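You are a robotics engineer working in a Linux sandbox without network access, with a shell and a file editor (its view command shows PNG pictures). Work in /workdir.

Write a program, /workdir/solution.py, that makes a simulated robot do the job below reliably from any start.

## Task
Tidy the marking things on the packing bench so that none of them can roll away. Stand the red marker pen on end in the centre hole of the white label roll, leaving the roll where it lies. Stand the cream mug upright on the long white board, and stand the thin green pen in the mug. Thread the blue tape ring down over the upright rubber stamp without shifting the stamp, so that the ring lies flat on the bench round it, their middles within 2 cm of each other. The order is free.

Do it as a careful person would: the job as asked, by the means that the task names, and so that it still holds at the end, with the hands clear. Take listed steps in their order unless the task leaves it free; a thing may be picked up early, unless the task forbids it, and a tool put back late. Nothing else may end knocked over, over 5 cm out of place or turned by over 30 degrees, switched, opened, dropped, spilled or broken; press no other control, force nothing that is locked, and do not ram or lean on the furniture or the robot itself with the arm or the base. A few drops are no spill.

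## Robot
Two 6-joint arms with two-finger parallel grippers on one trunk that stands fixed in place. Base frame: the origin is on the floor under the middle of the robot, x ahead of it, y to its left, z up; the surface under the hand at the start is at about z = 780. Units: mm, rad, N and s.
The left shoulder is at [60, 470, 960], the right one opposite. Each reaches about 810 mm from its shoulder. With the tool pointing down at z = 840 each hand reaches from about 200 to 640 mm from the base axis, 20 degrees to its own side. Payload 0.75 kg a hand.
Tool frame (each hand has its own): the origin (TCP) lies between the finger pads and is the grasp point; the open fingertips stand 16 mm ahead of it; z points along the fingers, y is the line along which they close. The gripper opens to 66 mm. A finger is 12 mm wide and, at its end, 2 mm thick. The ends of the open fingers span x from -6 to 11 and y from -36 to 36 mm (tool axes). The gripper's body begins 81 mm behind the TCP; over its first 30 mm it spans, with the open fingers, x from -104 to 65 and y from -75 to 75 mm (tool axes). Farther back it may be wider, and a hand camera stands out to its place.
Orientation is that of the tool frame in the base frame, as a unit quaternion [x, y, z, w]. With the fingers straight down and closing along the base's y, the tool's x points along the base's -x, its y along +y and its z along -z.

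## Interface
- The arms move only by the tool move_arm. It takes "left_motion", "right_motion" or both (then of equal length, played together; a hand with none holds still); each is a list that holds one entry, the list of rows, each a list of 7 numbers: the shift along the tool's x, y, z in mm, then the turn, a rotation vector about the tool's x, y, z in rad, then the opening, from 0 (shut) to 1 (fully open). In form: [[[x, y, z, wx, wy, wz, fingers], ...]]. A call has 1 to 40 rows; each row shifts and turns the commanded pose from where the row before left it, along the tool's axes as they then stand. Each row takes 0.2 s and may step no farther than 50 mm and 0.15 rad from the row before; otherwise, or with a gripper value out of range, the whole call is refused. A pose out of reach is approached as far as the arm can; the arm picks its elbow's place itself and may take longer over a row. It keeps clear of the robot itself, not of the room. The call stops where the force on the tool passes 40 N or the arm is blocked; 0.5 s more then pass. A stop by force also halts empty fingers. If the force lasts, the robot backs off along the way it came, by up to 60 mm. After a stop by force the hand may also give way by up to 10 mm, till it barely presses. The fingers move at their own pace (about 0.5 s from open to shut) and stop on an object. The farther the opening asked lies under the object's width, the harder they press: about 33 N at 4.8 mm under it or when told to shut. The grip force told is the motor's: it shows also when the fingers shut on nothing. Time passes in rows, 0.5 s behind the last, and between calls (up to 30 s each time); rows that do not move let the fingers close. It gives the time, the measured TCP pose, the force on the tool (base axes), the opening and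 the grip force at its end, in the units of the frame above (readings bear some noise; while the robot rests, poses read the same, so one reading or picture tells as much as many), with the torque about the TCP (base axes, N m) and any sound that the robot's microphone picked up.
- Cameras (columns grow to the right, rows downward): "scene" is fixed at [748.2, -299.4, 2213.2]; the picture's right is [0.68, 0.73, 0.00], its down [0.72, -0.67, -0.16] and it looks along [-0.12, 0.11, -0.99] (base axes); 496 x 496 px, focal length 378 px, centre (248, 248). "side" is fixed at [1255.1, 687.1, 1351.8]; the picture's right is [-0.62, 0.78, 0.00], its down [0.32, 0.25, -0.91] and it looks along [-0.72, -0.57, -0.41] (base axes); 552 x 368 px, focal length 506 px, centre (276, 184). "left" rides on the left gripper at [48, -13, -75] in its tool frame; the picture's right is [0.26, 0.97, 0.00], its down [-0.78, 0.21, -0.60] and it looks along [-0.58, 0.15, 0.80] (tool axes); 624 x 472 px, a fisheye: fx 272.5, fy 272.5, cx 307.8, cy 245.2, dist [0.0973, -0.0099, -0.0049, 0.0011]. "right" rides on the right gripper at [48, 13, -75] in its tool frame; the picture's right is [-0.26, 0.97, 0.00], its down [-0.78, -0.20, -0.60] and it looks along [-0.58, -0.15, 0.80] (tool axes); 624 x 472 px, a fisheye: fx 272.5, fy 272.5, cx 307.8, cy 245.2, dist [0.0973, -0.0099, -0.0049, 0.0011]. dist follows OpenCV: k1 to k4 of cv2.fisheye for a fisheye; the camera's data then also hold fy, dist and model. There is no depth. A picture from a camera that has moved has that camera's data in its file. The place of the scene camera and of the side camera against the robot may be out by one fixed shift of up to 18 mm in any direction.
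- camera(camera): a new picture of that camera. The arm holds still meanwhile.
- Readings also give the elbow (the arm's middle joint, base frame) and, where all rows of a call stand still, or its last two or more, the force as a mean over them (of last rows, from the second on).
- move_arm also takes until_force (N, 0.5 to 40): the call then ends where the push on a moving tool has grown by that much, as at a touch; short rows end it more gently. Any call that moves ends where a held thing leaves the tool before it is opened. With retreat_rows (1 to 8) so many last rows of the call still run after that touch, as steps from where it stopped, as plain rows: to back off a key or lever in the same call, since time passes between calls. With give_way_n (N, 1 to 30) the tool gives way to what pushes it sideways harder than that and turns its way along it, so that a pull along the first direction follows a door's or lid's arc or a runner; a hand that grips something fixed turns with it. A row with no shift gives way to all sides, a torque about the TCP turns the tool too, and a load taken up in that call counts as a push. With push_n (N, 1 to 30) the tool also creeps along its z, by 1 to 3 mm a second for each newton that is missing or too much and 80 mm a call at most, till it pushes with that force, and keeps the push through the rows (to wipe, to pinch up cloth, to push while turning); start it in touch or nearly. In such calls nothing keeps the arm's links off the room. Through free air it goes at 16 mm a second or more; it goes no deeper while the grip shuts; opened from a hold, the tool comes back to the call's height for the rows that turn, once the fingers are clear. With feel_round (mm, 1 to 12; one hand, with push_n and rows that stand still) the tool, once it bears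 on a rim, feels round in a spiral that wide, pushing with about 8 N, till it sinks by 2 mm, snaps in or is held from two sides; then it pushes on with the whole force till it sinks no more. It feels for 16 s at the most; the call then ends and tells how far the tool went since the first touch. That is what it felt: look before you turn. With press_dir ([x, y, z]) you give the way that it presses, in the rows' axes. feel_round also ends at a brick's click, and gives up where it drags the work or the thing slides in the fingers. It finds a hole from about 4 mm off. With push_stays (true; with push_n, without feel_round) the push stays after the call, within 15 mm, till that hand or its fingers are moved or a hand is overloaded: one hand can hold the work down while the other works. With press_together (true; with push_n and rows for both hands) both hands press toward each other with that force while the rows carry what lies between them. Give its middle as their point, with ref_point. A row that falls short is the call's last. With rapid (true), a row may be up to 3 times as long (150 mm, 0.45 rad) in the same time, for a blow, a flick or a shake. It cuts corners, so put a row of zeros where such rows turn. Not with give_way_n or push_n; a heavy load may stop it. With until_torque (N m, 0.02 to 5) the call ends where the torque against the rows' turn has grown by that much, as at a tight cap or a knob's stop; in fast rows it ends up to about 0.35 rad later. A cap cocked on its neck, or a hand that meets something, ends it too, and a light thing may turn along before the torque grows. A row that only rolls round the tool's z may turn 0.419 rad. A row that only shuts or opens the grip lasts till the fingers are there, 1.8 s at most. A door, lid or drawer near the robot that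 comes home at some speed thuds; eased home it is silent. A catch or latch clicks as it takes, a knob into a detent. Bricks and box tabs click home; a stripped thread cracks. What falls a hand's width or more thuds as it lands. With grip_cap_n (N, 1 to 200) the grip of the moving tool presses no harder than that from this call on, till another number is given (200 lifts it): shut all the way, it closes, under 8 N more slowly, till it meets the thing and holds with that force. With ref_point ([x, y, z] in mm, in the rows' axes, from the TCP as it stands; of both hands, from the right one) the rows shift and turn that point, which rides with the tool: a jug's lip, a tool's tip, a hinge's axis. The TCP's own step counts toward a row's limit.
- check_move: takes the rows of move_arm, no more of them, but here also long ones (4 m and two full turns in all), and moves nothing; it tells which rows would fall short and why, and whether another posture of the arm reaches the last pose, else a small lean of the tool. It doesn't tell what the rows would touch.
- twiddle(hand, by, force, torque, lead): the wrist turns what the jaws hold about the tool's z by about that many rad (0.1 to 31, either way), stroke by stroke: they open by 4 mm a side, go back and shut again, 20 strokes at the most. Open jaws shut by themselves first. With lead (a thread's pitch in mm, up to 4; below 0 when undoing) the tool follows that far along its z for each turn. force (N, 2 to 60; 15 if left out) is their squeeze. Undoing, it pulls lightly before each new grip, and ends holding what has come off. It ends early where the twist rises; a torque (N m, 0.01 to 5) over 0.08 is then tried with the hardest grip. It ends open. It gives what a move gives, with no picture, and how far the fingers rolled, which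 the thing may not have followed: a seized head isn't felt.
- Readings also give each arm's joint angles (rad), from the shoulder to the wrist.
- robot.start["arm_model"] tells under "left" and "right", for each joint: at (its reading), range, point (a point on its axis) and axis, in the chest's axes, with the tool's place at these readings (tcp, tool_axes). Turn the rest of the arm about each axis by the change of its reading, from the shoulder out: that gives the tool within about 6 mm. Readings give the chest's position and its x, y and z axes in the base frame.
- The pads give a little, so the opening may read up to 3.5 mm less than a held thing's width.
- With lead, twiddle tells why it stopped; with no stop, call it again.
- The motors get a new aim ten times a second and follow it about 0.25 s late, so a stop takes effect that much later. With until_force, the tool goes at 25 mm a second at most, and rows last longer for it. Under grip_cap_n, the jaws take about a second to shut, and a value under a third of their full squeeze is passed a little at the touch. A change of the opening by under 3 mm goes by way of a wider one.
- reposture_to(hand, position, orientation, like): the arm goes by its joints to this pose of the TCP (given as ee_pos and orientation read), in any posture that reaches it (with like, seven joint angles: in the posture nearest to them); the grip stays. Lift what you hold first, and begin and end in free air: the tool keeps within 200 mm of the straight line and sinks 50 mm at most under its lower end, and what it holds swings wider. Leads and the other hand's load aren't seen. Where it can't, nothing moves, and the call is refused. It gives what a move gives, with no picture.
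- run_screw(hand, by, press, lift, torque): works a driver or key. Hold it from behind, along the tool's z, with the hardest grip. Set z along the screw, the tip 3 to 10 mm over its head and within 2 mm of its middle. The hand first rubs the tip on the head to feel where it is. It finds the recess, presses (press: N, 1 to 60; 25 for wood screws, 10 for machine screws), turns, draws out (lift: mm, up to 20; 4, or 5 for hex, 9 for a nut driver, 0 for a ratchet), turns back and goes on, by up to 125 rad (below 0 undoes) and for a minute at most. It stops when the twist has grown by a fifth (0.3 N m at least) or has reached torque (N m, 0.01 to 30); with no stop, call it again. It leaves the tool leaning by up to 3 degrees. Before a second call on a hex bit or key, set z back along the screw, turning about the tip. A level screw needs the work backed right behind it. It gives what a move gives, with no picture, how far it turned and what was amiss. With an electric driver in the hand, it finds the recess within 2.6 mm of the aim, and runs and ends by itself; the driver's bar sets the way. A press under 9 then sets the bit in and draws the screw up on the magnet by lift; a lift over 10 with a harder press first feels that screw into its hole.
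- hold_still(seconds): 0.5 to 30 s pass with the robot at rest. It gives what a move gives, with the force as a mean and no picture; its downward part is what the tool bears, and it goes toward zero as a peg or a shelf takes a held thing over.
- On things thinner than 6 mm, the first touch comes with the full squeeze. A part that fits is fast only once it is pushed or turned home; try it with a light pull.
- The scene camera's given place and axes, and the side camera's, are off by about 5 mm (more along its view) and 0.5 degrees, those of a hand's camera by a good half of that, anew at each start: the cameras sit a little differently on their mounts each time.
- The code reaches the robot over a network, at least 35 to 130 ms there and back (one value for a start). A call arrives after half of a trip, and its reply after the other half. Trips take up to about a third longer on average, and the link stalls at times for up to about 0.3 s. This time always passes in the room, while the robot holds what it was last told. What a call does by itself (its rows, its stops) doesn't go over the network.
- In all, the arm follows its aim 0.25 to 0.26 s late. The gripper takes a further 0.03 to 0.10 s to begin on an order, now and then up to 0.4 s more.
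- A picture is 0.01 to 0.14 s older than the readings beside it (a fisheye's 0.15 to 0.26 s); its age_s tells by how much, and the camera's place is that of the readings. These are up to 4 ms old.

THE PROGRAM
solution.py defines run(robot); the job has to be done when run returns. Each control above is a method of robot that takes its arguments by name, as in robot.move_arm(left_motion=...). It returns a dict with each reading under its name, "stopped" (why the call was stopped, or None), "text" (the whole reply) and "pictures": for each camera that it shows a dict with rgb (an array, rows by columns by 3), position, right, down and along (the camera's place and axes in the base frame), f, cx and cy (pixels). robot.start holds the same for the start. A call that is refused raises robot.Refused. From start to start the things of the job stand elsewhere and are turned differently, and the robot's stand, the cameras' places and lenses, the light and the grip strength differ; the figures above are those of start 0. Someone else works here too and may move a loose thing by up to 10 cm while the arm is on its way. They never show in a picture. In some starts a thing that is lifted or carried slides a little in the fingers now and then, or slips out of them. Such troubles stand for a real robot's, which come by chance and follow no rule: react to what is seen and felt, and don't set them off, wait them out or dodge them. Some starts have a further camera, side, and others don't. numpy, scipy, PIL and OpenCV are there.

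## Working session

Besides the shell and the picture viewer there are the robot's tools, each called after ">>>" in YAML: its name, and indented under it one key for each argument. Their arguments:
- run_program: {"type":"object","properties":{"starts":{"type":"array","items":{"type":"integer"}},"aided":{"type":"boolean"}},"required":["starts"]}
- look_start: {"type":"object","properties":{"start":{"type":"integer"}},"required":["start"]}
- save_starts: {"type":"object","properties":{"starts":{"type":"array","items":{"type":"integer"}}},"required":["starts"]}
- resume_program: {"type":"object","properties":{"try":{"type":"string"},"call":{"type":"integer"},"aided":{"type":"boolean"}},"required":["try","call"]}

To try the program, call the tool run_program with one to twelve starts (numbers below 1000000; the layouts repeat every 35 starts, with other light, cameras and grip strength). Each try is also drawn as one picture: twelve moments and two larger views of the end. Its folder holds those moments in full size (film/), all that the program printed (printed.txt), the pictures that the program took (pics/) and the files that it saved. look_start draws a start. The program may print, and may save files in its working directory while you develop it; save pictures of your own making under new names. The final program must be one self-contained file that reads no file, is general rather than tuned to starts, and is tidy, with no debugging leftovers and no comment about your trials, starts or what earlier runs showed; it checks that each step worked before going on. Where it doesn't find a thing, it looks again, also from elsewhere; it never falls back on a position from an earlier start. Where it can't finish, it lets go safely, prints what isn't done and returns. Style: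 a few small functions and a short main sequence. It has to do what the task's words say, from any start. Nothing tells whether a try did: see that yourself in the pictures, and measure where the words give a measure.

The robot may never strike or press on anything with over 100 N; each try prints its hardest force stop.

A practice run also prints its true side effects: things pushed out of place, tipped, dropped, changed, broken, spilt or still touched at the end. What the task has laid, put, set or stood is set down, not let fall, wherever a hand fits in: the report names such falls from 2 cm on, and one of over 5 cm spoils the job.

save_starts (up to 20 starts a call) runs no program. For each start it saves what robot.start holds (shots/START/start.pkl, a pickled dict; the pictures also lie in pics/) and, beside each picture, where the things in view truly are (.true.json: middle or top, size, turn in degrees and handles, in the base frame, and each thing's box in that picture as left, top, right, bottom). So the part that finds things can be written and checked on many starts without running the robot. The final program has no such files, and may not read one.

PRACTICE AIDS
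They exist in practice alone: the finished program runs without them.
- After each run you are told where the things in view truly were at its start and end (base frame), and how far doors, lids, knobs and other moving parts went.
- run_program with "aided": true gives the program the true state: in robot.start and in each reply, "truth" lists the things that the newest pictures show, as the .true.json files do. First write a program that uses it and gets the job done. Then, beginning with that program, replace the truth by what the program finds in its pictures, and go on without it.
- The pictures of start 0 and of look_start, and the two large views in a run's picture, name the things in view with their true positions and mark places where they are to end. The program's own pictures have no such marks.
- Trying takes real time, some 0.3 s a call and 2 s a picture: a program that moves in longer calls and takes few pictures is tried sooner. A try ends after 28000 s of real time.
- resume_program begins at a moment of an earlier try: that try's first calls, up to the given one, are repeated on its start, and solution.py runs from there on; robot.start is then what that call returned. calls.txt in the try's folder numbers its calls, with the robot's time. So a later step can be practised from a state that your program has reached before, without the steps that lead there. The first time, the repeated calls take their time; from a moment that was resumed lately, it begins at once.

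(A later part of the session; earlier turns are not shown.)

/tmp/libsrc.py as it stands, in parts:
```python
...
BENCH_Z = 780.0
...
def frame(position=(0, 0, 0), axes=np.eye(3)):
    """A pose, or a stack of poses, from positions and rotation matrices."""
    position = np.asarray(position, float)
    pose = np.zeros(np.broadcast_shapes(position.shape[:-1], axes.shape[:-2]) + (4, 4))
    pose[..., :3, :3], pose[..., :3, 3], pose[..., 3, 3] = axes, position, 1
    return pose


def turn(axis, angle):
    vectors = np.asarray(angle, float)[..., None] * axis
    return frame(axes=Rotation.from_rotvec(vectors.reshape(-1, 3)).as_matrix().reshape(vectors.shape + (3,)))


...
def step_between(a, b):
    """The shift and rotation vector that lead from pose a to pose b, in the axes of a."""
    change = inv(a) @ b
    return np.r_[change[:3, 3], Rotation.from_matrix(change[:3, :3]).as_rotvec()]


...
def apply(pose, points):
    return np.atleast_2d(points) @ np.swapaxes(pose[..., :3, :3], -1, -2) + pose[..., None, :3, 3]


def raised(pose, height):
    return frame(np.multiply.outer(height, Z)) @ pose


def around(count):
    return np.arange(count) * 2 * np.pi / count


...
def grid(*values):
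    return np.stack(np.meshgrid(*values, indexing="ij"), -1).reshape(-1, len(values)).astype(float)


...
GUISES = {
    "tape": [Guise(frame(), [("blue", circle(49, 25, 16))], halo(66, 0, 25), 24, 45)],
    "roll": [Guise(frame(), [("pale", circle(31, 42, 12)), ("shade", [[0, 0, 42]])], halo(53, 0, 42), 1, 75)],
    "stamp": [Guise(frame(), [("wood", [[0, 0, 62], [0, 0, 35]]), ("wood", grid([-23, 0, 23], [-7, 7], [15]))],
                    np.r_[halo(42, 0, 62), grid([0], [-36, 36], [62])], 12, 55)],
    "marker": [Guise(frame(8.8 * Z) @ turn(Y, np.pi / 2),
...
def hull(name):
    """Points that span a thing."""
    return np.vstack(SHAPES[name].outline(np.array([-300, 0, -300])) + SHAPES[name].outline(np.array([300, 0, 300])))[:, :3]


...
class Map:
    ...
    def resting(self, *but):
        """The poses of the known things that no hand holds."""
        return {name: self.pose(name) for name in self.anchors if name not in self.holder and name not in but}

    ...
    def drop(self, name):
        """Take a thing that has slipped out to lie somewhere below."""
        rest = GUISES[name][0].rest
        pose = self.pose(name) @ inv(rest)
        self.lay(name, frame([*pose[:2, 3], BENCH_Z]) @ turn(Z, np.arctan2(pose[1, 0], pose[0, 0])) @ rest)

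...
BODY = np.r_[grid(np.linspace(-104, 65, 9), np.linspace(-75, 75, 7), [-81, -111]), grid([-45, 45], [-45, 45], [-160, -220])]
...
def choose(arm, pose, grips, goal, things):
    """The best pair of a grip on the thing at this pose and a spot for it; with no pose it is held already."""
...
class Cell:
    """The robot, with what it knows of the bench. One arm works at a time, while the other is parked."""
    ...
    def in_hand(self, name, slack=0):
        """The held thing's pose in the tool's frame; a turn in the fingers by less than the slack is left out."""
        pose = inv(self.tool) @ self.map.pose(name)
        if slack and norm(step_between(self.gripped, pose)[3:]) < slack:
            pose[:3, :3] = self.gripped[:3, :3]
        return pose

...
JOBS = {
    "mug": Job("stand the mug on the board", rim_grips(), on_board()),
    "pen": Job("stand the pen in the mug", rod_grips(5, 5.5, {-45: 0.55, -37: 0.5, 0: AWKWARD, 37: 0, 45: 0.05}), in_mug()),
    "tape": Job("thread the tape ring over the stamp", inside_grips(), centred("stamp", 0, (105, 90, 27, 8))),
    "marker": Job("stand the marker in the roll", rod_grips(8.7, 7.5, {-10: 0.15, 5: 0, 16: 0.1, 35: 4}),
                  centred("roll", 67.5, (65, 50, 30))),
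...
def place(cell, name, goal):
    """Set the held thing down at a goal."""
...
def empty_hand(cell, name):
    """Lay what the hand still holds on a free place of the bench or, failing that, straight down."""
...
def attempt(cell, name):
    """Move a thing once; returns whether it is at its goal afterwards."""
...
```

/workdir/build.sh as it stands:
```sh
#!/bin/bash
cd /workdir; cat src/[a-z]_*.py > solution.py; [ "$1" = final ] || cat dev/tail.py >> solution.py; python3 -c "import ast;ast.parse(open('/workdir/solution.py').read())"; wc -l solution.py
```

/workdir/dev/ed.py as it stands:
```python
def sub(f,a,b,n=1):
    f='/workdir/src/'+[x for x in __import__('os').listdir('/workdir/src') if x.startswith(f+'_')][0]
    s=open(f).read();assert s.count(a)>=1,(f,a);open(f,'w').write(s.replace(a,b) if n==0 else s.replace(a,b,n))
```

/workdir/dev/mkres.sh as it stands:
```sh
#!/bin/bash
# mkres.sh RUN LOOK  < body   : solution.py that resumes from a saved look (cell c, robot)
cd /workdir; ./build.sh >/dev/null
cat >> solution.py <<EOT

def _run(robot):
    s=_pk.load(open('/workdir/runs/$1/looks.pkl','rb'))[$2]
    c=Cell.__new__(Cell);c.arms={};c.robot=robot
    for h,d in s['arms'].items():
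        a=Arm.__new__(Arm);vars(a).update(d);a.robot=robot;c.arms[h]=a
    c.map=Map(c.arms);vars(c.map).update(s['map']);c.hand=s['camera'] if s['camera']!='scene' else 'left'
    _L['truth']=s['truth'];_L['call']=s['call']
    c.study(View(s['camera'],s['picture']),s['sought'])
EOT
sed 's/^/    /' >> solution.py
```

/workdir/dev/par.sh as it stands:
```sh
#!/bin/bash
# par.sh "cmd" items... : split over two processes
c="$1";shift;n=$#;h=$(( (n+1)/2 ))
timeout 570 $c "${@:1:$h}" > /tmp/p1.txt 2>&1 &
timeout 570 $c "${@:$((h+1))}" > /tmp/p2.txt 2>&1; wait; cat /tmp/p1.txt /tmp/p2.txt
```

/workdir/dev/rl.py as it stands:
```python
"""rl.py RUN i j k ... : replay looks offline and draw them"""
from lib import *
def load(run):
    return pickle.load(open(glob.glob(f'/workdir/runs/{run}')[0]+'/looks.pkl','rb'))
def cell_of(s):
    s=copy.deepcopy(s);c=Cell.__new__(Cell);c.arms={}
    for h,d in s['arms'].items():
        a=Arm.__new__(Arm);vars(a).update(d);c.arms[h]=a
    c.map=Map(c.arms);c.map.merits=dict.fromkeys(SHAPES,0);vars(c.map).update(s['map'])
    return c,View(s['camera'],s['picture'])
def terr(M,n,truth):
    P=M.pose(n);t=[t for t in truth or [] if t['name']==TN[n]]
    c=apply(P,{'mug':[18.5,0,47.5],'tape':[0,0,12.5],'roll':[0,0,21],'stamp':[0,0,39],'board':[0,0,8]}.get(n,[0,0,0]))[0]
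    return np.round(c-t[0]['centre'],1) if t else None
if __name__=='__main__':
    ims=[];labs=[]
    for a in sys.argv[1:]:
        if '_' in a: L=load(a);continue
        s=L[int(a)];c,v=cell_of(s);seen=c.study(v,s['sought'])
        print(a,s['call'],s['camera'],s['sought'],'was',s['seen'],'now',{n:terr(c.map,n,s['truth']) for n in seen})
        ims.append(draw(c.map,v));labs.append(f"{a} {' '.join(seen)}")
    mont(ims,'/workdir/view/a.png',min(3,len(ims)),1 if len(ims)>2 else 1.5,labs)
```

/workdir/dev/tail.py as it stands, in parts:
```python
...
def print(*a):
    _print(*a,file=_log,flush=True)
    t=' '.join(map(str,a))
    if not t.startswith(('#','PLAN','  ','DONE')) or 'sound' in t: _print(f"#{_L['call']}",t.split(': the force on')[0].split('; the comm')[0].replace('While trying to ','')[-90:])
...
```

View /workdir/view/a.png

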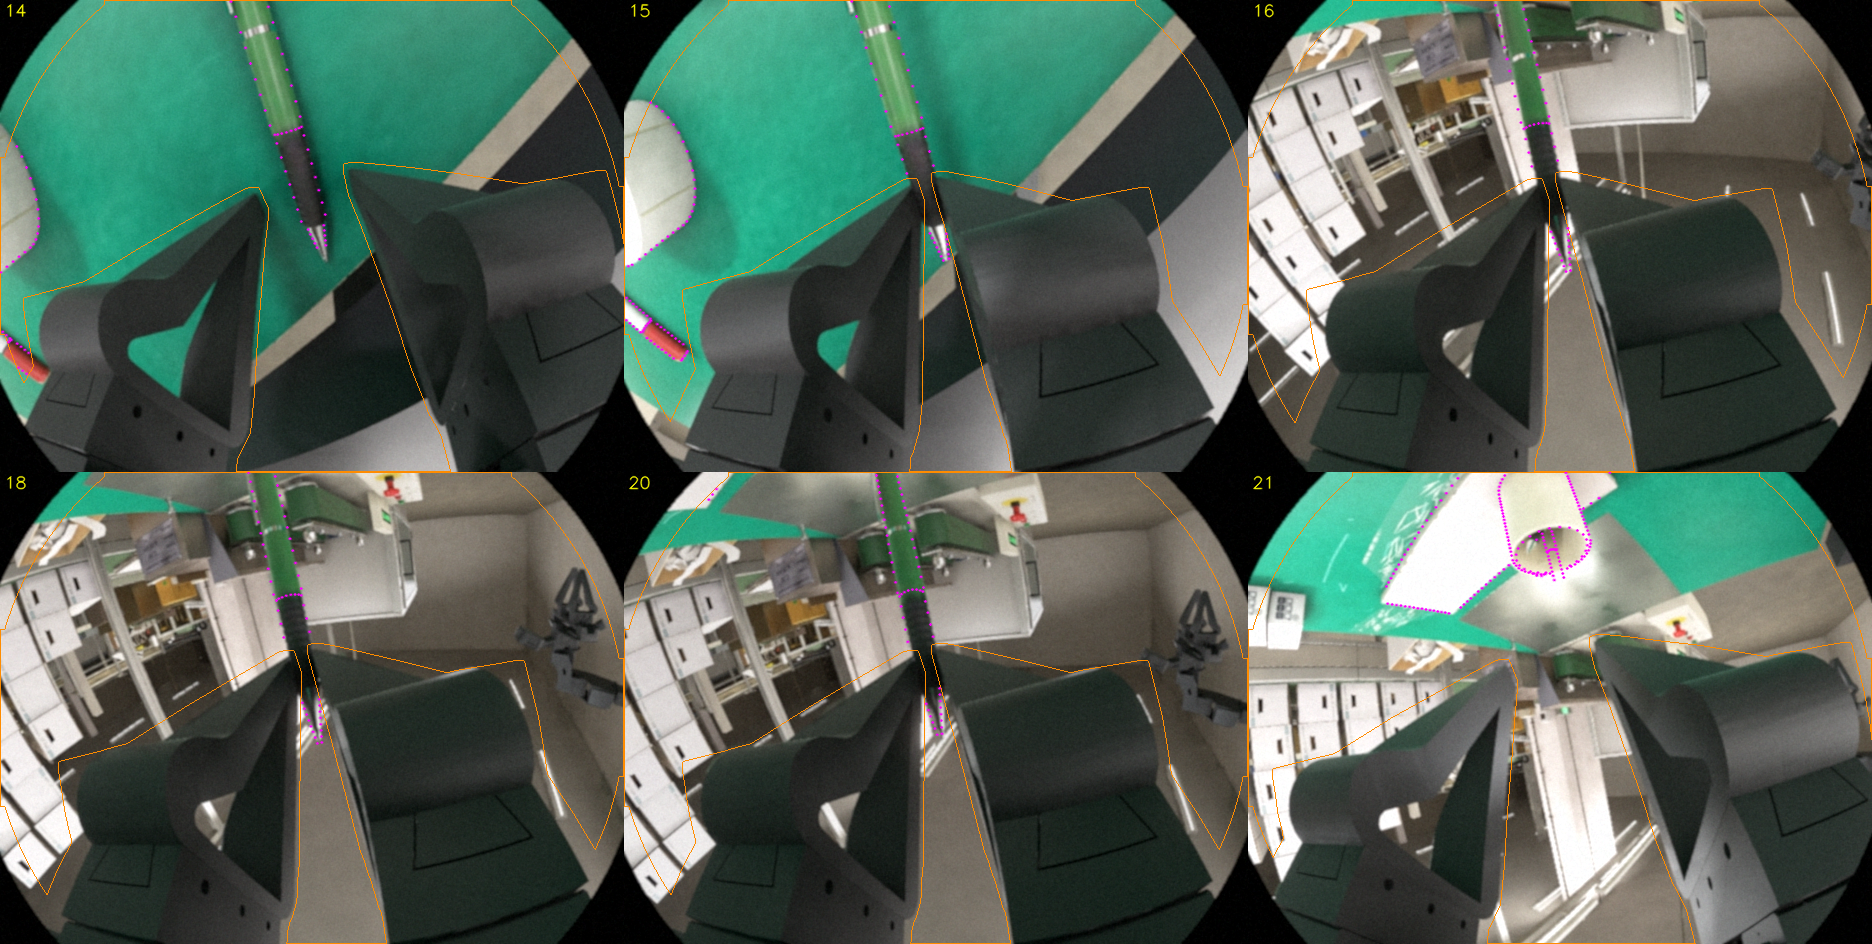

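```bash
cd /workdir/dev; python3 log.py 041_start56 25 51 | cut -c1-170 | grep -v "insp/\|let_go"; echo; python3 log.py 041_start64 92 110 | cut -c1-170
```

```text
#25 l pick/approach/travel p[260,68,885] F[8,-15,-3] w=34.3 
#26 LOOK13 left [] f1.0 mug q0.91 [-1.7 4.6 0.6] tilt 2/0|pen q0.96 [1. 0.5 0.1] tilt 90/0 
#27 l pick/approach/settle/move p[264,54,830] F[-6,11,4] w=34.3  miss [0.7 1.5 -1.1]
#28 LOOK14 left [] f0.98 pen q0.88 [1. 0.3 0.1] tilt 90/0 
#29 l pick/approach/move p[264,52,800] F[2,-3,10] w=34.3  miss [1.3 -0.2 1.1]
#30 LOOK15 left [] f0.87 pen q0.91 [1.2 0. 0.2] tilt 90/0 
#31 l pick/lift/grip p[264,51,800] F[2,-2,10] w=11.2 
#32 l pick/lift/rise/move p[263,51,826] F[-1,2,-10] w=11.2  miss [-1.2 -1.1 -1.6]
#33 LOOK16 left [] f0.8 pen* q0.93 [2.1 -1.7 -1.] tilt 91/3 
PLAN left mug 0.33 lean -17 [-1.12 0.42 1.84 -0.01 0.58 0.17] grip [-11. -2. -38.] -> [598. 171. 912.] 70 [-0.77 0.72 1.43 1.57 0.91 1.06] 0.0s
#34 l place/lower/travel p[336,58,872] F[5,-10,0] w=0.0 stopped in row 9 (left hand): the held thing left the tool; the commanded pose is now the measured one 
While trying to stand the pen in the mug: the left arm stopped in row 9 (left hand): the held thing left the tool; the commanded pose is now the measured one
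DONE? pen False
#38 LOOK17 left ['pen'] f0.9 pen q0.89 [1.1 0.1 -1.] tilt 90/36 
#40 LOOK18 left ['pen'] f0.67 pen q0.93 [0.8 0.5 -1.] tilt 90/36 
PLAN left mug 1.96 lean -15 [-1.02 0.47 1.88 -0.16 0.54 0.45] grip [-11. 0. -38.] -> [599. 170. 912.] 72 [-0.77 0.74 1.42 1.59 0.94 1.06] 2.5s
PLAN none right mug 0.2s
#41 l pick/approach/travel p[280,78,884] F[8,-14,-3] w=33.7 
#42 LOOK19 left [] f1.0 mug q0.88 [-1.4 5.2 0.3] tilt 2/0|pen q0.95 [1. 0.2 -1.] tilt 90/36 
#43 l pick/approach/settle/move p[281,69,827] F[-5,12,4] w=33.7  miss [0.1 1.6 -3.2]
#44 LOOK20 left [] f0.98 pen q1.0 [1.3 0.2 -0.9] tilt 90/36 
#45 l pick/approach/move p[282,65,801] F[1,-2,6] w=33.7  miss [1. -1.8 2.3]
#46 LOOK21 left [] f0.85 pen q0.96 [1.4 0. -0.9] tilt 90/36 
#47 l pick/lift/grip p[281,65,800] F[3,-3,7] w=8.9 
#48 l pick/lift/rise/move p[281,65,828] F[0,0,-9] w=8.9  miss [-0.7 -0.9 -0.3]
#49 LOOK22 left [] f0.65 pen* q1.0 [1.5 -0.3 -1.1] tilt 91/36 
PLAN left mug 0.37 lean -16 [-1.05 0.42 1.84 -0.08 0.6 0.38] grip [-12. -0. -36.] -> [598. 170. 910.] 70 [-0.77 0.74 1.42 1.56 0.93 1.08] 0.0s
#50 l place/lower/travel p[372,79,882] F[6,-9,0] w=0.0 stopped in row 10 (left hand): the held thing left the tool; the commanded pose is now the measured one 
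While trying to stand the pen in the mug: the left arm stopped in row 10 (left hand): the held thing left the tool; the commanded pose is now the measured one

#92 l place/lower/travel p[360,105,919] F[-7,4,4] w=15.5 
#93 LOOK39 left [] f0.65 marker* q0.96 [3.3 0.7 0.] tilt 1/91 
#94 l lower/confirm_target/insp/travel p[408,257,913] F[16,-3,-5] w=15.5 
#95 LOOK40 left ['roll'] f0.77 roll q1.0 [1.1 1.6 -0.7] tilt 0/0|marker* q0.96 [2.2 1.6 -0.2] tilt 21/70 
#96 l place/lower/travel p[366,110,916] F[-14,7,5] w=15.5 
#97 l place/lower/move p[364,106,906] F[-13,7,4] w=15.5  miss [-1. -0.8 1.4]
#98 LOOK41 left [] f0.65 marker* q0.97 [3. 0.9 -0.4] tilt 0/90 
#99 l place/lower/settle/move p[364,106,904] F[-10,5,5] w=15.5  miss [-0.9 -1.3 -0.4]
#100 l place/lower/settle/move p[366,107,906] F[2,-1,-8] w=15.5  miss [0.7 -0.4 1.4]
#101 l place/lower/move p[365,109,884] F[-9,5,6] w=15.5  miss [0.1 1. -0.5]
#102 LOOK42 left [] f0.73 roll q0.95 [1.5 1.7 -0.7] tilt 0/0|marker* q0.92 [2.6 -0.2 -0.7] tilt 0/90 
#103 l place/lower/settle/move p[367,108,884] F[-12,6,5] w=15.5  miss [0.2 -0.2 -1.3]
#104 l place/lower/move p[365,109,855] F[-12,6,7] w=15.5  miss [-0.7 0.6 0.7]
#105 LOOK43 left [] f0.62 roll q0.7 [1.6 1.6 -0.7] tilt 0/0|marker* q0.96 [2. 0.1 -1.7] tilt 1/90 
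#106 l place/let_go/grip p[365,109,854] F[-1,0,0] w=39.4 
#107 l place/let_go/rise/move p[368,108,942] F[8,-4,-8] w=39.4  miss [1. -0.8 0.1]
#108 l insp/travel p[383,159,1089] F[1,-1,-7] w=39.4 
#109 LOOK44 left [] f0.83 roll q0.92 [1.7 1.4 -0.7] tilt 0/0|marker q0.85 [2. 0.4 0.4] tilt 2/90
DONE? marker True
#110 l <module>/park/travel p[272,561,1044] F[10,3,6] w=39.4 
```

```bash
cd /workdir/dev; cat > /tmp/e.py <<'E'
from ed import sub
sub('f','''def on_bench(name, things):
    """Free places to lay a thing down, best where both arms reach."""
    x, y, heading = grid(np.arange(240, 441, 25), np.arange(-360, 361, 30), around(12)).T
    poses = frame(np.c_[x, y, 0 * x + BENCH_Z]) @ turn(Z, heading) @ GUISES[name][0].rest
''','''def landing(name, grip):
    """How a thing meets the bench: tilted, if it has swung so far in the fingers that the hand would get there first."""
    poses = turn(Y, sorted(np.arange(-6, 7) / 10, key=abs)) @ GUISES[name][0].rest
    lowest = apply(poses, hull(name))[..., 2].min(axis=1)
    poses = raised(poses, lowest[0] - lowest)
    return poses[np.argmax(apply(poses @ grip, BODY)[..., 2].min(axis=1) > 12)]


def on_bench(name, rest, things):
    """Free places to lay a thing down in this way, best where both arms reach."""
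    x, y, heading = grid(np.arange(240, 441, 25), np.arange(-360, 361, 30), around(12)).T
    poses = frame(np.c_[x, y, 0 * x + BENCH_Z]) @ turn(Z, heading) @ rest
''')
sub('h','on_bench(name, cell.map.resting(name))','on_bench(name, GUISES[name][0].rest, cell.map.resting(name))')
sub('h','on_bench(name, cell.map.resting())','on_bench(name, landing(name, inv(cell.in_hand(name))), cell.map.resting())')
E
PYTHONPATH=. python3 /tmp/e.py
cat > t_land.py <<'E'
"""for held things swung by some angle: is there a plan to the goal, and to the bench?"""
from rl import *
for r in sys.argv[1:]:
    L=load(r);done=set()
    for i,s in enumerate(L):
        for n in s['map']['holder']:
            if n in done or n=='tape': continue
            done.add(n);c,v=cell_of(s);c.hand=s['camera'];things=c.map.resting();o=[]
            for a in (-.9,-.6,-.3,0,.3,.6,.9):
                g=inv(frame([3,0,10])@turn(Y,a)@frame([-3,0,-10])@c.in_hand(n));G=JOBS[n].grips._replace(tools=[g],costs=[0]);R=landing(n,g)
                p=[choose(c.arm,None,G,goal,things) for goal in (JOBS[n].goal,on_bench(n,R,things))]
                o.append(('G' if p[0].grip is not None else '-')+('B' if p[1].grip is not None else '!')+f'{norm(step_between(GUISES[n][0].rest,R)[3:])*10:.0f}')
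            print(r,n,*o)
E
./par.sh "python3 t_land.py" 041_start24 041_start55 041_start56 041_start58 041_start60 041_start61 041_start62 041_start64
```

```text
041_start24 mug GB0 GB0 GB0 GB0 GB0 GB0 GB0
041_start24 pen -B2 GB1 GB0 GB0 -B0 -B0 -B0
041_start24 marker GB4 GB2 GB0 GB0 GB0 -B0 -B0
041_start55 mug GB0 GB0 GB0 GB0 GB0 GB0 GB0
041_start55 pen GB4 GB2 GB0 GB0 GB0 -B0 -B0
041_start55 marker GB6 GB3 GB1 GB0 GB0 -B0 -B0
041_start56 mug GB0 GB0 GB0 GB0 GB0 GB0 GB0
041_start56 pen -B0 -B0 GB0 GB0 GB0 GB0 GB2
041_start56 marker GB6 GB4 GB2 GB0 GB0 -B0 -B0
041_start58 mug GB0 GB0 GB0 GB0 GB0 GB0 GB0
041_start58 pen GB4 GB2 GB0 GB0 GB0 -B0 -B0
041_start58 marker -B4 -B2 -B0 -B0 -B0 -B0 GB0
041_start60 mug GB0 GB0 GB0 GB0 GB0 GB0 GB0
041_start60 pen -B0 -B0 GB0 GB0 GB0 GB0 GB2
041_start60 marker GB6 GB4 GB2 GB0 GB0 -B0 -B0
041_start61 mug GB0 GB0 GB0 GB0 GB0 GB0 GB0
041_start61 pen -B0 -B0 GB0 GB0 GB0 GB1 GB2
041_start61 marker GB3 GB1 GB0 GB0 -B0 -B0 -B0
041_start62 mug GB0 -B0 GB0 GB0 GB0 GB0 GB0
041_start62 pen -B0 GB0 GB0 GB0 GB0 GB2 -B3
041_start62 marker GB3 GB1 GB0 GB0 -B0 -B0 -B0
041_start64 mug GB0 GB0 GB0 GB0 GB0 GB0 GB0
041_start64 pen GB4 GB2 GB0 GB0 GB0 GB0 -B0
041_start64 marker GB3 GB1 GB0 GB0 -B0 -B0 -B0
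```

```bash
cd /workdir; dev/mkres.sh 041_start24 20 <<'EOT'
c.gripped=c.in_hand('pen')
empty_hand(c,'pen')
print('RESULT',any(attempt(c,'pen') for _ in range(3)))
EOT
```

```text
(no output)
```

>>> resume_program:
  try: "041_start24"
  call: 42
  aided: true

```text
start 24: the program crashed; ended at 129 s after 11 calls; force stops 0; side effects: none; picture: runs/042_start24/film.png
truly, at the start (base frame, mm): marker pen middle [400.0, 161.0, 789.0], turned 170.0 degrees; large label roll middle [384.0, -19.0, 801.0], turned -8.0 degrees; mug middle [491.0, 366.0, 827.0], turned -8.0 degrees; stop board middle [701.0, 98.0, 788.0], turned -89.0 degrees; pen middle [270.0, -140.0, 785.0], turned 142.0 degrees; masking tape middle [445.0, -344.0, 792.0], turned 28.0 degrees; packing bench top top [550.0, -490.0, 780.0], turned -90.0 degrees; rubber stamp middle [431.0, -158.0, 819.0], turned -90.0 degrees; backing paper strip middle [485.0, -50.0, 780.0], its own corners [[457.0, 32.0, 780.0], [483.0, -136.0, 781.0], [513.0, -132.0, 781.0], [487.0, 36.0, 780.0]], 100% lying open
truly, at the end (base frame, mm): marker pen middle [400.0, 161.0, 789.0], turned 170.0 degrees; large label roll middle [384.0, -19.0, 801.0], turned -8.0 degrees; mug middle [596.0, 106.0, 843.0], turned 39.0 degrees; stop board middle [701.0, 98.0, 788.0], turned -89.0 degrees; pen middle [283.0, -1.0, 785.0], turned -91.0 degrees; masking tape middle [445.0, -344.0, 792.0], turned 28.0 degrees; packing bench top top [550.0, -490.0, 780.0], turned -90.0 degrees; rubber stamp middle [431.0, -158.0, 819.0], turned -90.0 degrees; backing paper strip middle [485.0, -50.0, 780.0], its own corners [[457.0, 32.0, 780.0], [483.0, -136.0, 781.0], [513.0, -132.0, 781.0], [487.0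, 36.0, 780.0]], 100% lying open
truly, parts that move: cartoner's emergency stop slides from 0 (shut) to 8 (open) mm: 0 at the start, 0 to 0 on the way, 0 at the end; bulb box flap turns from 0 (shut) to 150 (open) degrees: 0 at the start, 0 to 0 on the way, 0 at the end; bulb box flap turns from 0 (shut) to 150 (open) degrees: 0 at the start, 0 to 0 on the way, 0 at the end; bulb box flap turns from 0 (shut) to 150 (open) degrees: 0 at the start, 0 to 0 on the way, 0 at the end
Traceback (most recent call last):
  File "solution.py", line 1409, in run
    try: _run(_Proxy(robot));_print('picks',_L.get('picks'))
         ~~~~^^^^^^^^^^^^^^^
  File "solution.py", line 1422, in _run
    print('RESULT',any(attempt(c,'pen') for _ in range(3)))
                   ~~~^^^^^^^^^^^^^^^^^^^^^^^^^^^^^^^^^^^^
  File "solution.py", line 1422, in <genexpr>
    print('RESULT',any(attempt(c,'pen') for _ in range(3)))
                       ~~~~~~~^^^^^^^^^
  File "solution.py", line 1328, in attempt
    if step():
       ~~~~^^
  File "solution.py", line 1326, in <lambda>
    for step in (lambda: place(cell, name, pick(cell, name)), lambda: empty_hand(cell, name), lambda: is_done(cell, name)):
                                           ~~~~^^^^^^^^^^^^
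  File "solution.py", line 1209, in pick
    plan = prepare(cell, name)
  File "solution.py", line 1403, in prepare
    _L['picks']=_L.get('picks','')+' '+n;return _prep(c,n)
                                                ~~~~~^^^^^
  File "solution.py", line 1151, in prepare
    plan = best_plan(cell, name, cell.map.pose(name), JOBS[name].goal)
  File "solution.py", line 1128, in best_plan
    plans = [choose(arm, pose, grips_of(cell, hand, name), goal, things) for goal in goals for hand, arm in cell.arms.items()]
                               ~~~~~~~~^^^^^^^^^^^^^^^^^^
  File "solution.py", line 1123, in grips_of
    return grips._replace(costs=grips.costs + goal.narrow * AWKWARD * ramp(cell.in_sight(hand, name, grips), 0.38, 0.3))
                                                                           ~~~~~~~~~~~~~^^^^^^^^^^^^^^^^^^^
  File "solution.py", line 1034, in in_sight
    view = View(hand, self.robot.start["pictures"][hand])
                      ~~~~~~~~~~~~~~~~~~~~~~~~~~~~^^^^^^
KeyError: 'left'
```

```bash
cd /workdir; python3 - <<'E'
f='dev/mkres.sh';s=open(f).read()
s=s.replace("    c=Cell.__new__(Cell)","    robot.start['pictures']={x['camera']:x['picture'] for x in _pk.load(open('/workdir/runs/$1/looks.pkl','rb'))[::-1]}\n    c=Cell.__new__(Cell)")
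open(f,'w').write(s)
E
python3 dev/log.py 042_start24 | cut -c1-150; dev/mkres.sh 041_start24 20 <<'EOT'
c.gripped=c.in_hand('pen')
empty_hand(c,'pen')
print('RESULT',any(attempt(c,'pen') for _ in range(3)))
EOT
```

```text
#42 LOOK0 right [] fNone 
#43 r _run/empty_hand/rise/move p[568,70,1072] F[-4,-1,-7] w=7.6  miss [0.6 -1.5 15.5]
PLAN right None 2.96 lean -79 [0.68 0.87 0.7 1.22 0.58 -1.34] grip [-3. 0. 57.] -> [290. -56. 797.] 38 [0.9 0.49 2.01 1.32 0.42 1.29] 0.0s
#44 r _run/empty_hand/place/lower/travel p[282,-64,919] F[11,12,-4] w=7.6 
#45 LOOK1 right [] f0.63 board q1.0 [5.6 8.3 0.] tilt 0/0
#46 r empty_hand/place/lower/move p[278,-59,822] F[-7,-10,4] w=7.6  miss [-2.3 -1.3 -2.4]
#47 LOOK2 right [] fNone 
#48 r empty_hand/place/lower/move p[279,-56,797] F[-6,-10,6] w=7.6  miss [-0.5 0.2 0.4]
#49 LOOK3 right [] fNone 
#50 r <module>/_run/empty_hand/place/let_go/grip p[279,-54,797] F[-3,-6,5] w=31.5 
#51 r place/let_go/rise/move p[282,-59,895] F[-2,-2,-10] w=31.5  miss [1.1 0.2 1.5]
#52 r prepare/prepare/insp/travel p[299,-50,970] F[-10,-18,-6] w=31.5 
#53 LOOK4 right ['pen'] f0.93 pen q1.0 [7.4 3.4 4.5] tilt 87/0 
```

>>> resume_program:
  try: "041_start24"
  call: 42
  aided: true

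```text
start 24: the program ran to its end; ended at 171 s after 34 calls; force stops 0; side effects: none; picture: runs/043_start24/film.png
truly, at the start (base frame, mm): marker pen middle [400.0, 161.0, 789.0], turned 170.0 degrees; large label roll middle [384.0, -19.0, 801.0], turned -8.0 degrees; mug middle [491.0, 366.0, 827.0], turned -8.0 degrees; stop board middle [701.0, 98.0, 788.0], turned -89.0 degrees; pen middle [270.0, -140.0, 785.0], turned 142.0 degrees; masking tape middle [445.0, -344.0, 792.0], turned 28.0 degrees; packing bench top top [550.0, -490.0, 780.0], turned -90.0 degrees; rubber stamp middle [431.0, -158.0, 819.0], turned -90.0 degrees; backing paper strip middle [485.0, -50.0, 780.0], its own corners [[457.0, 32.0, 780.0], [483.0, -136.0, 781.0], [513.0, -132.0, 781.0], [487.0, 36.0, 780.0]], 100% lying open
truly, at the end (base frame, mm): marker pen middle [400.0, 161.0, 789.0], turned 170.0 degrees; large label roll middle [384.0, -19.0, 801.0], turned -8.0 degrees; mug middle [596.0, 106.0, 843.0], turned 39.0 degrees; stop board middle [701.0, 98.0, 788.0], turned -89.0 degrees; pen middle [562.0, 98.0, 870.0], turned -13.0 degrees; masking tape middle [445.0, -344.0, 792.0], turned 28.0 degrees; packing bench top top [550.0, -490.0, 780.0], turned -90.0 degrees; backing paper strip middle [485.0, -50.0, 780.0], its own corners [[457.0, 32.0, 780.0], [483.0, -136.0, 781.0], [513.0, -132.0, 781.0], [487.0, 36.0, 780.0]], 100% lying open; rubber stamp middle [431.0, -158.0, 819.0], turned -90.0 degrees
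truly, parts that move: bulb box flap turns from 0 (shut) to 150 (open) degrees: 0 at the start, 0 to 0 on the way, 0 at the end; bulb box flap turns from 0 (shut) to 150 (open) degrees: 0 at the start, 0 to 0 on the way, 0 at the end; bulb box flap turns from 0 (shut) to 150 (open) degrees: 0 at the start, 0 to 0 on the way, 0 at the end
#76 RESULT True
picks  pen
```

```bash
cd /workdir; python3 dev/log.py 043_start24 52 80 | grep "LOOK\|PLAN\|grip" | cut -c1-150
```

```text
#53 LOOK4 right ['pen'] f0.93 pen q0.98 [8.4 3.8 5.] tilt 87/0 
PLAN left mug 1.29 lean 23 [-0.98 0.52 1.83 -0.46 0.49 -2.2] grip [-9. 0. -45.] -> [577. 101. 920.] -71 [-0.88 0.78 1.29 1.52 0.94 -2.] 1.5s
PLAN right mug 2.12 lean 17 [1. 0.53 1.76 0.28 0.62 2.35] grip [-9. 0. 53.] -> [555. 86. 917.] -90 [0.96 1.07 0.97 -2.33 0.65 2.4] 0.1s
#56 LOOK5 left [] f0.8 pen q0.95 [8.3 4.4 4.6] tilt 90/0 
#58 LOOK6 left [] f1.0 pen q0.83 [8.3 4.4 3.7] tilt 91/0 
#60 LOOK7 left [] f0.98 pen q0.88 [8.2 4.6 3.1] tilt 92/0 
#61 l _run/pick/lift/grip p[285,46,799] F[-8,14,3] w=10.9 
#63 LOOK8 left [] fNone pen* q0.91 [8.3 4. 2.3] tilt 90/8 
PLAN left mug 0.3 lean 19 [-1.02 0.46 1.77 -0.29 0.64 -2.37] grip [-11. -1. -43.] -> [576. 102. 918.] -72 [-0.88 0.78 1.32 1.55 0.95 -2.04] 0.0s
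#65 LOOK9 left [] fNone pen* q0.81 [1.3 4. -0.] tilt 178/91 
#66 LOOK10 scene [] fNone mug q0.87 [6.3 6. 1.6] tilt 2/0MISSED ['pen']
#68 LOOK11 left [] fNone pen* q0.78 [1. 4.2 -0.7] tilt 178/91 
#70 LOOK12 left [] f0.6 mug q0.92 [5.6 6.3 1.4] tilt 2/0|pen* q0.93 [3.1 4.1 1.1] tilt 177/92 
#72 LOOK13 left [] fNone mug q0.85 [5.5 6.2 1.5] tilt 1/0 MISSED ['pen']
#73 l _run/place/let_go/grip p[569,96,917] F[-4,6,1] w=31.9 
#76 LOOK14 left [] f0.98 mug q0.83 [5.7 6.1 1.8] tilt 1/0
```

```bash
cd /workdir/dev; cat > /tmp/e.py <<'E'
from ed import sub
sub('h','''            return place(cell, name, on_bench(name, landing(name, inv(cell.in_hand(name))), cell.map.resting()))
''','''            place(cell, name, on_bench(name, landing(name, inv(cell.in_hand(name))), cell.map.resting()))
            return cell.map.drop(name)
''')
sub('d','Take a thing that has slipped out to lie somewhere below.','Take a thing that has left the hand to lie somewhere below.')
E
PYTHONPATH=. python3 /tmp/e.py; cd ..; ./build.sh
```

```text
1411 solution.py
```

>>> run_program:
  starts: [90,91,92,93,94,95,96,97,98,99]
  aided: true

```text
start 90: the program ran to its end; ended at 218 s after 114 calls; force stops 0; side effects: none; picture: runs/044_start90/film.png
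truly, at the start (base frame, mm): marker pen middle [310.0, 265.0, 789.0], turned -29.0 degrees; large label roll middle [434.0, 50.0, 801.0], turned -103.0 degrees; mug middle [482.0, 341.0, 827.0], turned -79.0 degrees; stop board middle [656.0, 119.0, 789.0], turned 5.0 degrees; pen middle [307.0, -63.0, 785.0], turned 85.0 degrees; masking tape middle [351.0, -361.0, 792.0], turned -142.0 degrees; packing bench top top [600.0, -440.0, 780.0], turned -90.0 degrees; rubber stamp middle [426.0, -94.0, 819.0], turned -90.0 degrees; backing paper strip middle [535.0, 0.0, 780.0], its own corners [[507.0, 82.0, 780.0], [534.0, -86.0, 781.0], [563.0, -82.0, 781.0], [537.0, 86.0, 780.0]], 100% lying open
truly, at the end (base frame, mm): marker pen middle [436.0, 51.0, 847.0], turned -115.0 degrees; large label roll middle [434.0, 50.0, 801.0], turned -103.0 degrees; mug middle [638.0, 225.0, 845.0], turned -134.0 degrees; stop board middle [656.0, 119.0, 789.0], turned 5.0 degrees; pen middle [672.0, 246.0, 871.0], turned 19.0 degrees; masking tape middle [426.0, -95.0, 792.0], turned -107.0 degrees; packing bench top top [600.0, -440.0, 780.0], turned -90.0 degrees
picks  mug pen pen tape marker

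start 91: the program ran to its end; ended at 207 s after 102 calls; force stops 0; side effects: none; picture: runs/044_start91/film.png
truly, at the start (base frame, mm): marker pen middle [263.0, 315.0, 789.0], turned -57.0 degrees; large label roll middle [390.0, 77.0, 801.0], turned -96.0 degrees; mug middle [490.0, 400.0, 827.0], turned 21.0 degrees; stop board middle [724.0, 145.0, 788.0], turned -102.0 degrees; pen middle [277.0, 27.0, 785.0], turned -72.0 degrees; masking tape middle [270.0, -258.0, 792.0], turned 15.0 degrees; packing bench top top [550.0, -390.0, 780.0], turned -90.0 degrees; rubber stamp middle [377.0, -88.0, 819.0], turned -90.0 degrees; backing paper strip middle [485.0, 50.0, 780.0], its own corners [[457.0, 132.0, 780.0], [484.0, -36.0, 781.0], [513.0, -32.0, 781.0], [487.0, 136.0, 780.0]], 100% lying open
truly, at the end (base frame, mm): marker pen middle [392.0, 81.0, 847.0], turned -121.0 degrees; large label roll middle [390.0, 77.0, 801.0], turned -96.0 degrees; mug middle [615.0, 146.0, 843.0], turned -60.0 degrees; stop board middle [724.0, 145.0, 788.0], turned -102.0 degrees; pen middle [588.0, 148.0, 871.0], turned 41.0 degrees; masking tape middle [376.0, -88.0, 792.0], turned 36.0 degrees; packing bench top top [550.0, -390.0, 780.0], turned -90.0 degrees
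truly, parts that move: bulb box flap turns from 0 (shut) to 150 (open) degrees: 0 at the start, 0 to 0 on the way, 0 at the end; bulb box flap turns from 0 (shut) to 150 (open) degrees: 0 at the start, 0 to 0 on the way, 0 at the end; bulb box flap turns from 0 (shut) to 150 (open) degrees: 0 at the start, 0 to 0 on the way, 0 at the end; bulb box flap turns from 0 (shut) to 150 (open) degrees: 0 at the start, 0 to 0 on the way, 0 at the end
picks  mug pen tape marker

start 92: the program ran to its end; ended at 239 s after 111 calls; force stops 0; side effects: none; picture: runs/044_start92/film.png
truly, at the start (base frame, mm): marker pen middle [264.0, 122.0, 789.0], turned 146.0 degrees; large label roll middle [410.0, 0.0, 801.0], turned -90.0 degrees; mug middle [385.0, 322.0, 827.0], turned 171.0 degrees; stop board middle [728.0, 112.0, 789.0], turned -112.0 degrees; pen middle [307.0, -50.0, 785.0], turned -63.0 degrees; masking tape middle [386.0, -293.0, 792.0], turned 85.0 degrees; packing bench top top [550.0, -490.0, 780.0], turned -90.0 degrees; rubber stamp middle [411.0, -137.0, 819.0], turned -90.0 degrees; backing paper strip middle [485.0, -50.0, 780.0], its own corners [[457.0, 32.0, 780.0], [483.0, -136.0, 781.0], [513.0, -132.0, 781.0], [487.0, 36.0, 780.0]], 100% lying open
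truly, at the end (base frame, mm): marker pen middle [410.0, -1.0, 847.0], turned -105.0 degrees; large label roll middle [410.0, 0.0, 801.0], turned -90.0 degrees; mug middle [628.0, 173.0, 845.0], turned 68.0 degrees; stop board middle [728.0, 112.0, 789.0], turned -112.0 degrees; pen middle [615.0, 163.0, 862.0], turned -78.0 degrees; masking tape middle [411.0, -136.0, 792.0], turned 96.0 degrees; packing bench top top [550.0, -490.0, 780.0], turned -90.0 degrees
truly, parts that move: bulb box flap turns from 0 (shut) to 150 (open) degrees: 0 at the start, 0 to 0 on the way, 0 at the end; bulb box flap turns from 0 (shut) to 150 (open) degrees: 0 at the start, 0 to 0 on the way, 0 at the end; bulb box flap turns from 0 (shut) to 150 (open) degrees: 0 at the start, 0 to 0 on the way, 0 at the end
picks  mug pen tape marker

start 93: the program ran to its end; ended at 284 s after 125 calls; force stops 0; side effects: none; picture: runs/044_start93/film.png
truly, at the start (base frame, mm): marker pen middle [303.0, 344.0, 789.0], turned 154.0 degrees; large label roll middle [353.0, 128.0, 801.0], turned -99.0 degrees; mug middle [485.0, 270.0, 827.0], turned 6.0 degrees; stop board middle [797.0, 307.0, 789.0], turned -92.0 degrees; pen middle [435.0, 9.0, 785.0], turned -23.0 degrees; masking tape middle [328.0, -284.0, 792.0], turned 92.0 degrees; packing bench top top [600.0, -340.0, 780.0], turned -90.0 degrees; rubber stamp middle [348.0, -112.0, 819.0], turned -90.0 degrees; backing paper strip middle [535.0, 100.0, 780.0], its own corners [[507.0, 182.0, 780.0], [534.0, 14.0, 781.0], [563.0, 18.0, 781.0], [537.0, 186.0, 780.0]], 100% lying open
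truly, at the end (base frame, mm): marker pen middle [356.0, 130.0, 847.0], turned 114.0 degrees; large label roll middle [353.0, 128.0, 801.0], turned -99.0 degrees; mug middle [688.0, 322.0, 845.0], turned 68.0 degrees; stop board middle [797.0, 307.0, 789.0], turned -92.0 degrees; pen middle [674.0, 310.0, 862.0], turned -43.0 degrees; masking tape middle [348.0, -112.0, 792.0], turned 113.0 degrees; packing bench top top [600.0, -340.0, 780.0], turned -90.0 degrees; paper scrap middle [519.0, -718.0, 780.0], turned -90.0 degrees
truly, parts that move: bulb box flap turns from 0 (shut) to 150 (open) degrees: 0 at the start, 0 to 0 on the way, 0 at the end
picks  mug pen tape marker marker

start 94: the program ran to its end; ended at 245 s after 109 calls; force stops 0; side effects: none; picture: runs/044_start94/film.png
truly, at the start (base frame, mm): marker pen middle [400.0, 161.0, 789.0], turned 170.0 degrees; large label roll middle [384.0, -19.0, 801.0], turned -8.0 degrees; mug middle [491.0, 366.0, 827.0], turned -8.0 degrees; stop board middle [701.0, 98.0, 788.0], turned -89.0 degrees; pen middle [270.0, -140.0, 785.0], turned 142.0 degrees; masking tape middle [445.0, -344.0, 792.0], turned 28.0 degrees; packing bench top top [550.0, -490.0, 780.0], turned -90.0 degrees; rubber stamp middle [431.0, -158.0, 819.0], turned -90.0 degrees; backing paper strip middle [485.0, -50.0, 780.0], its own corners [[457.0, 32.0, 780.0], [484.0, -136.0, 781.0], [513.0, -132.0, 781.0], [487.0, 36.0, 780.0]], 100% lying open
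truly, at the end (base frame, mm): marker pen middle [385.0, -21.0, 847.0], turned -112.0 degrees; large label roll middle [384.0, -19.0, 801.0], turned -8.0 degrees; mug middle [580.0, 74.0, 843.0], turned -91.0 degrees; stop board middle [701.0, 98.0, 788.0], turned -89.0 degrees; pen middle [568.0, 73.0, 870.0], turned -144.0 degrees; masking tape middle [432.0, -158.0, 792.0], turned 35.0 degrees; packing bench top top [550.0, -490.0, 780.0], turned -90.0 degrees
truly, parts that move: cartoner's emergency stop slides from 0 (shut) to 8 (open) mm: 0 at the start, 0 to 0 on the way, 0 at the end; bulb box flap turns from 0 (shut) to 150 (open) degrees: 0 at the start, 0 to 0 on the way, 0 at the end
picks  mug pen tape marker

start 95: the program ran to its end; ended at 237 s after 112 calls; force stops 0; side effects: none; picture: runs/044_start95/film.png
truly, at the start (base frame, mm): marker pen middle [294.0, 229.0, 789.0], turned 41.0 degrees; large label roll middle [283.0, 48.0, 801.0], turned 100.0 degrees; mug middle [431.0, 244.0, 827.0], turned 101.0 degrees; stop board middle [755.0, 158.0, 788.0], turned 93.0 degrees; pen middle [270.0, -50.0, 785.0], turned 0.0 degrees; masking tape middle [364.0, -145.0, 792.0], turned 154.0 degrees; packing bench top top [550.0, -440.0, 780.0], turned -90.0 degrees; backing paper strip middle [485.0, 0.0, 780.0], its own corners [[457.0, 82.0, 780.0], [484.0, -86.0, 781.0], [513.0, -82.0, 781.0], [487.0, 86.0, 780.0]], 100% lying open; rubber stamp middle [468.0, -248.0, 819.0], turned -90.0 degrees
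truly, at the end (base frame, mm): marker pen middle [286.0, 51.0, 848.0], turned -135.0 degrees; large label roll middle [283.0, 48.0, 801.0], turned 100.0 degrees; mug middle [652.0, 165.0, 843.0], turned 32.0 degrees; stop board middle [755.0, 158.0, 788.0], turned 93.0 degrees; pen middle [646.0, 135.0, 869.0], turned 105.0 degrees; masking tape middle [469.0, -247.0, 792.0], turned 117.0 degrees; packing bench top top [550.0, -440.0, 780.0], turned -90.0 degrees; rubber stamp middle [468.0, -248.0, 819.0], turned -90.0 degrees
truly, parts that move: bulb box flap turns from 0 (shut) to 150 (open) degrees: 0 at the start, 0 to 0 on the way, 0 at the end; bulb box flap turns from 0 (shut) to 150 (open) degrees: 0 at the start, 0 to 0 on the way, 0 at the end; bulb box flap turns from 0 (shut) to 150 (open) degrees: 0 at the start, 0 to 0 on the way, 0 at the end; bulb box flap turns from 0 (shut) to 150 (open) degrees: 0 at the start, 0 to 0 on the way, 0 at the end; bulb box flap turns from 0 (shut) to 150 (open) degrees: 0 at the start, 0 to 0 on the way, 0 at the end
picks  mug pen tape tape marker

start 96: the program ran to its end; ended at 218 s after 103 calls; force stops 0; side effects: none; picture: runs/044_start96/film.png
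truly, at the start (base frame, mm): marker pen middle [235.0, 3.0, 789.0], turned 81.0 degrees; large label roll middle [366.0, -13.0, 801.0], turned -107.0 degrees; mug middle [422.0, 327.0, 827.0], turned 100.0 degrees; stop board middle [716.0, 103.0, 789.0], turned 70.0 degrees; pen middle [275.0, -160.0, 785.0], turned 125.0 degrees; masking tape middle [271.0, -326.0, 792.0], turned 2.0 degrees; packing bench top top [550.0, -490.0, 780.0], turned -90.0 degrees; rubber stamp middle [418.0, -313.0, 819.0], turned -90.0 degrees; backing paper strip middle [485.0, -50.0, 780.0], its own corners [[457.0, 32.0, 780.0], [484.0, -136.0, 781.0], [513.0, -132.0, 781.0], [487.0, 36.0, 780.0]], 100% lying open
truly, at the end (base frame, mm): marker pen middle [368.0, -14.0, 847.0], turned 131.0 degrees; large label roll middle [366.0, -13.0, 801.0], turned -107.0 degrees; mug middle [623.0, 146.0, 844.0], turned 10.0 degrees; stop board middle [716.0, 103.0, 789.0], turned 70.0 degrees; pen middle [604.0, 153.0, 862.0], turned 83.0 degrees; masking tape middle [418.0, -312.0, 792.0], turned 42.0 degrees; packing bench top top [550.0, -490.0, 780.0], turned -90.0 degrees; rubber stamp middle [418.0, -313.0, 819.0], turned -90.0 degrees
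truly, parts that move: bulb box flap turns from 0 (shut) to 150 (open) degrees: 0 at the start, 0 to 0 on the way, 0 at the end
picks  mug pen tape marker

start 97: the program ran to its end; ended at 238 s after 106 calls; force stops 0; side effects: none; picture: runs/044_start97/film.png
truly, at the start (base frame, mm): marker pen middle [323.0, 204.0, 789.0], turned 151.0 degrees; large label roll middle [390.0, 85.0, 801.0], turned 153.0 degrees; mug middle [480.0, 396.0, 827.0], turned -21.0 degrees; stop board middle [746.0, 141.0, 789.0], turned -166.0 degrees; pen middle [279.0, -89.0, 785.0], turned 57.0 degrees; masking tape middle [360.0, -261.0, 792.0], turned -75.0 degrees; packing bench top top [550.0, -390.0, 780.0], turned -90.0 degrees; rubber stamp middle [515.0, -112.0, 819.0], turned -90.0 degrees; backing paper strip middle [485.0, 50.0, 780.0], its own corners [[457.0, 132.0, 780.0], [484.0, -36.0, 781.0], [513.0, -32.0, 781.0], [487.0, 136.0, 780.0]], 100% lying open
truly, at the end (base frame, mm): marker pen middle [388.0, 90.0, 847.0], turned -118.0 degrees; large label roll middle [390.0, 85.0, 801.0], turned 153.0 degrees; mug middle [707.0, 236.0, 845.0], turned -104.0 degrees; stop board middle [746.0, 141.0, 789.0], turned -166.0 degrees; pen middle [693.0, 242.0, 870.0], turned -155.0 degrees; masking tape middle [514.0, -112.0, 792.0], turned -131.0 degrees; packing bench top top [550.0, -390.0, 780.0], turned -90.0 degrees; paper scrap middle [469.0, -768.0, 780.0], turned -90.0 degrees
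truly, parts that move: bulb box flap turns from 0 (shut) to 150 (open) degrees: 0 at the start, 0 to 0 on the way, 0 at the end; bulb box flap turns from 0 (shut) to 150 (open) degrees: 0 at the start, 0 to 0 on the way, 0 at the end; bulb box flap turns from 0 (shut) to 150 (open) degrees: 0 at the start, 0 to 0 on the way, 0 at the end; bulb box flap turns from 0 (shut) to 150 (open) degrees: 0 at the start, 0 to 0 on the way, 0 at the end; bulb box flap turns from 0 (shut) to 150 (open) degrees: 0 at the start, 0 to 0 on the way, 0 at the end
picks  mug pen tape marker

start 98: the program ran to its end; ended at 243 s after 117 calls; force stops 0; side effects: none; picture: runs/044_start98/film.png
truly, at the start (base frame, mm): marker pen middle [292.0, 294.0, 789.0], turned -100.0 degrees; large label roll middle [460.0, 100.0, 801.0], turned -90.0 degrees; mug middle [450.0, 233.0, 827.0], turned -62.0 degrees; stop board middle [754.0, 165.0, 789.0], turned -138.0 degrees; pen middle [310.0, -60.0, 785.0], turned 36.0 degrees; masking tape middle [443.0, -214.0, 792.0], turned -100.0 degrees; packing bench top top [600.0, -390.0, 780.0], turned -90.0 degrees; rubber stamp middle [412.0, -82.0, 819.0], turned -90.0 degrees; backing paper strip middle [535.0, 50.0, 780.0], its own corners [[507.0, 132.0, 780.0], [534.0, -36.0, 781.0], [563.0, -32.0, 781.0], [537.0, 136.0, 780.0]], 100% lying open
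truly, at the end (base frame, mm): marker pen middle [458.0, 105.0, 847.0], turned -109.0 degrees; large label roll middle [460.0, 102.0, 801.0], turned -90.0 degrees; mug middle [693.0, 260.0, 845.0], turned 15.0 degrees; stop board middle [754.0, 165.0, 789.0], turned -139.0 degrees; pen middle [661.0, 243.0, 869.0], turned -143.0 degrees; masking tape middle [410.0, -81.0, 792.0], turned -64.0 degrees; packing bench top top [600.0, -390.0, 780.0], turned -90.0 degrees
truly, parts that move: bulb box flap turns from 0 (shut) to 150 (open) degrees: 0 at the start, 0 to 0 on the way, 0 at the end; bulb box flap turns from 0 (shut) to 150 (open) degrees: 0 at the start, 0 to 0 on the way, 0 at the end; bulb box flap turns from 0 (shut) to 150 (open) degrees: 0 at the start, 0 to 0 on the way, 0 at the end
picks  mug pen tape marker

start 99: the program ran to its end; ended at 224 s after 106 calls; force stops 0; side effects: none; picture: runs/044_start99/film.png
truly, at the start (base frame, mm): marker pen middle [279.0, 301.0, 789.0], turned -131.0 degrees; large label roll middle [364.0, 99.0, 801.0], turned -46.0 degrees; mug middle [304.0, 449.0, 827.0], turned 152.0 degrees; stop board middle [763.0, 170.0, 789.0], turned -115.0 degrees; pen middle [268.0, 71.0, 785.0], turned 85.0 degrees; masking tape middle [304.0, -242.0, 792.0], turned -80.0 degrees; packing bench top top [550.0, -390.0, 780.0], turned -90.0 degrees; rubber stamp middle [449.0, -135.0, 819.0], turned -90.0 degrees; backing paper strip middle [485.0, 50.0, 780.0], its own corners [[457.0, 132.0, 780.0], [484.0, -36.0, 781.0], [513.0, -32.0, 781.0], [487.0, 136.0, 780.0]], 100% lying open
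truly, at the end (base frame, mm): marker pen middle [364.0, 103.0, 847.0], turned -115.0 degrees; large label roll middle [364.0, 99.0, 801.0], turned -46.0 degrees; mug middle [651.0, 199.0, 844.0], turned -116.0 degrees; stop board middle [763.0, 170.0, 789.0], turned -115.0 degrees; pen middle [680.0, 218.0, 870.0], turned 14.0 degrees; masking tape middle [449.0, -134.0, 792.0], turned -59.0 degrees; packing bench top top [550.0, -390.0, 780.0], turned -90.0 degrees
truly, parts that move: bulb box flap turns from 0 (shut) to 150 (open) degrees: 0 at the start, 0 to 0 on the way, 0 at the end; bulb box flap turns from 0 (shut) to 150 (open) degrees: 0 at the start, 0 to 0 on the way, 0 at the end; bulb box flap turns from 0 (shut) to 150 (open) degrees: 0 at the start, 0 to 0 on the way, 0 at the end; bulb box flap turns from 0 (shut) to 150 (open) degrees: 0 at the start, 0 to 0 on the way, 0 at the end
picks  mug pen tape marker
```

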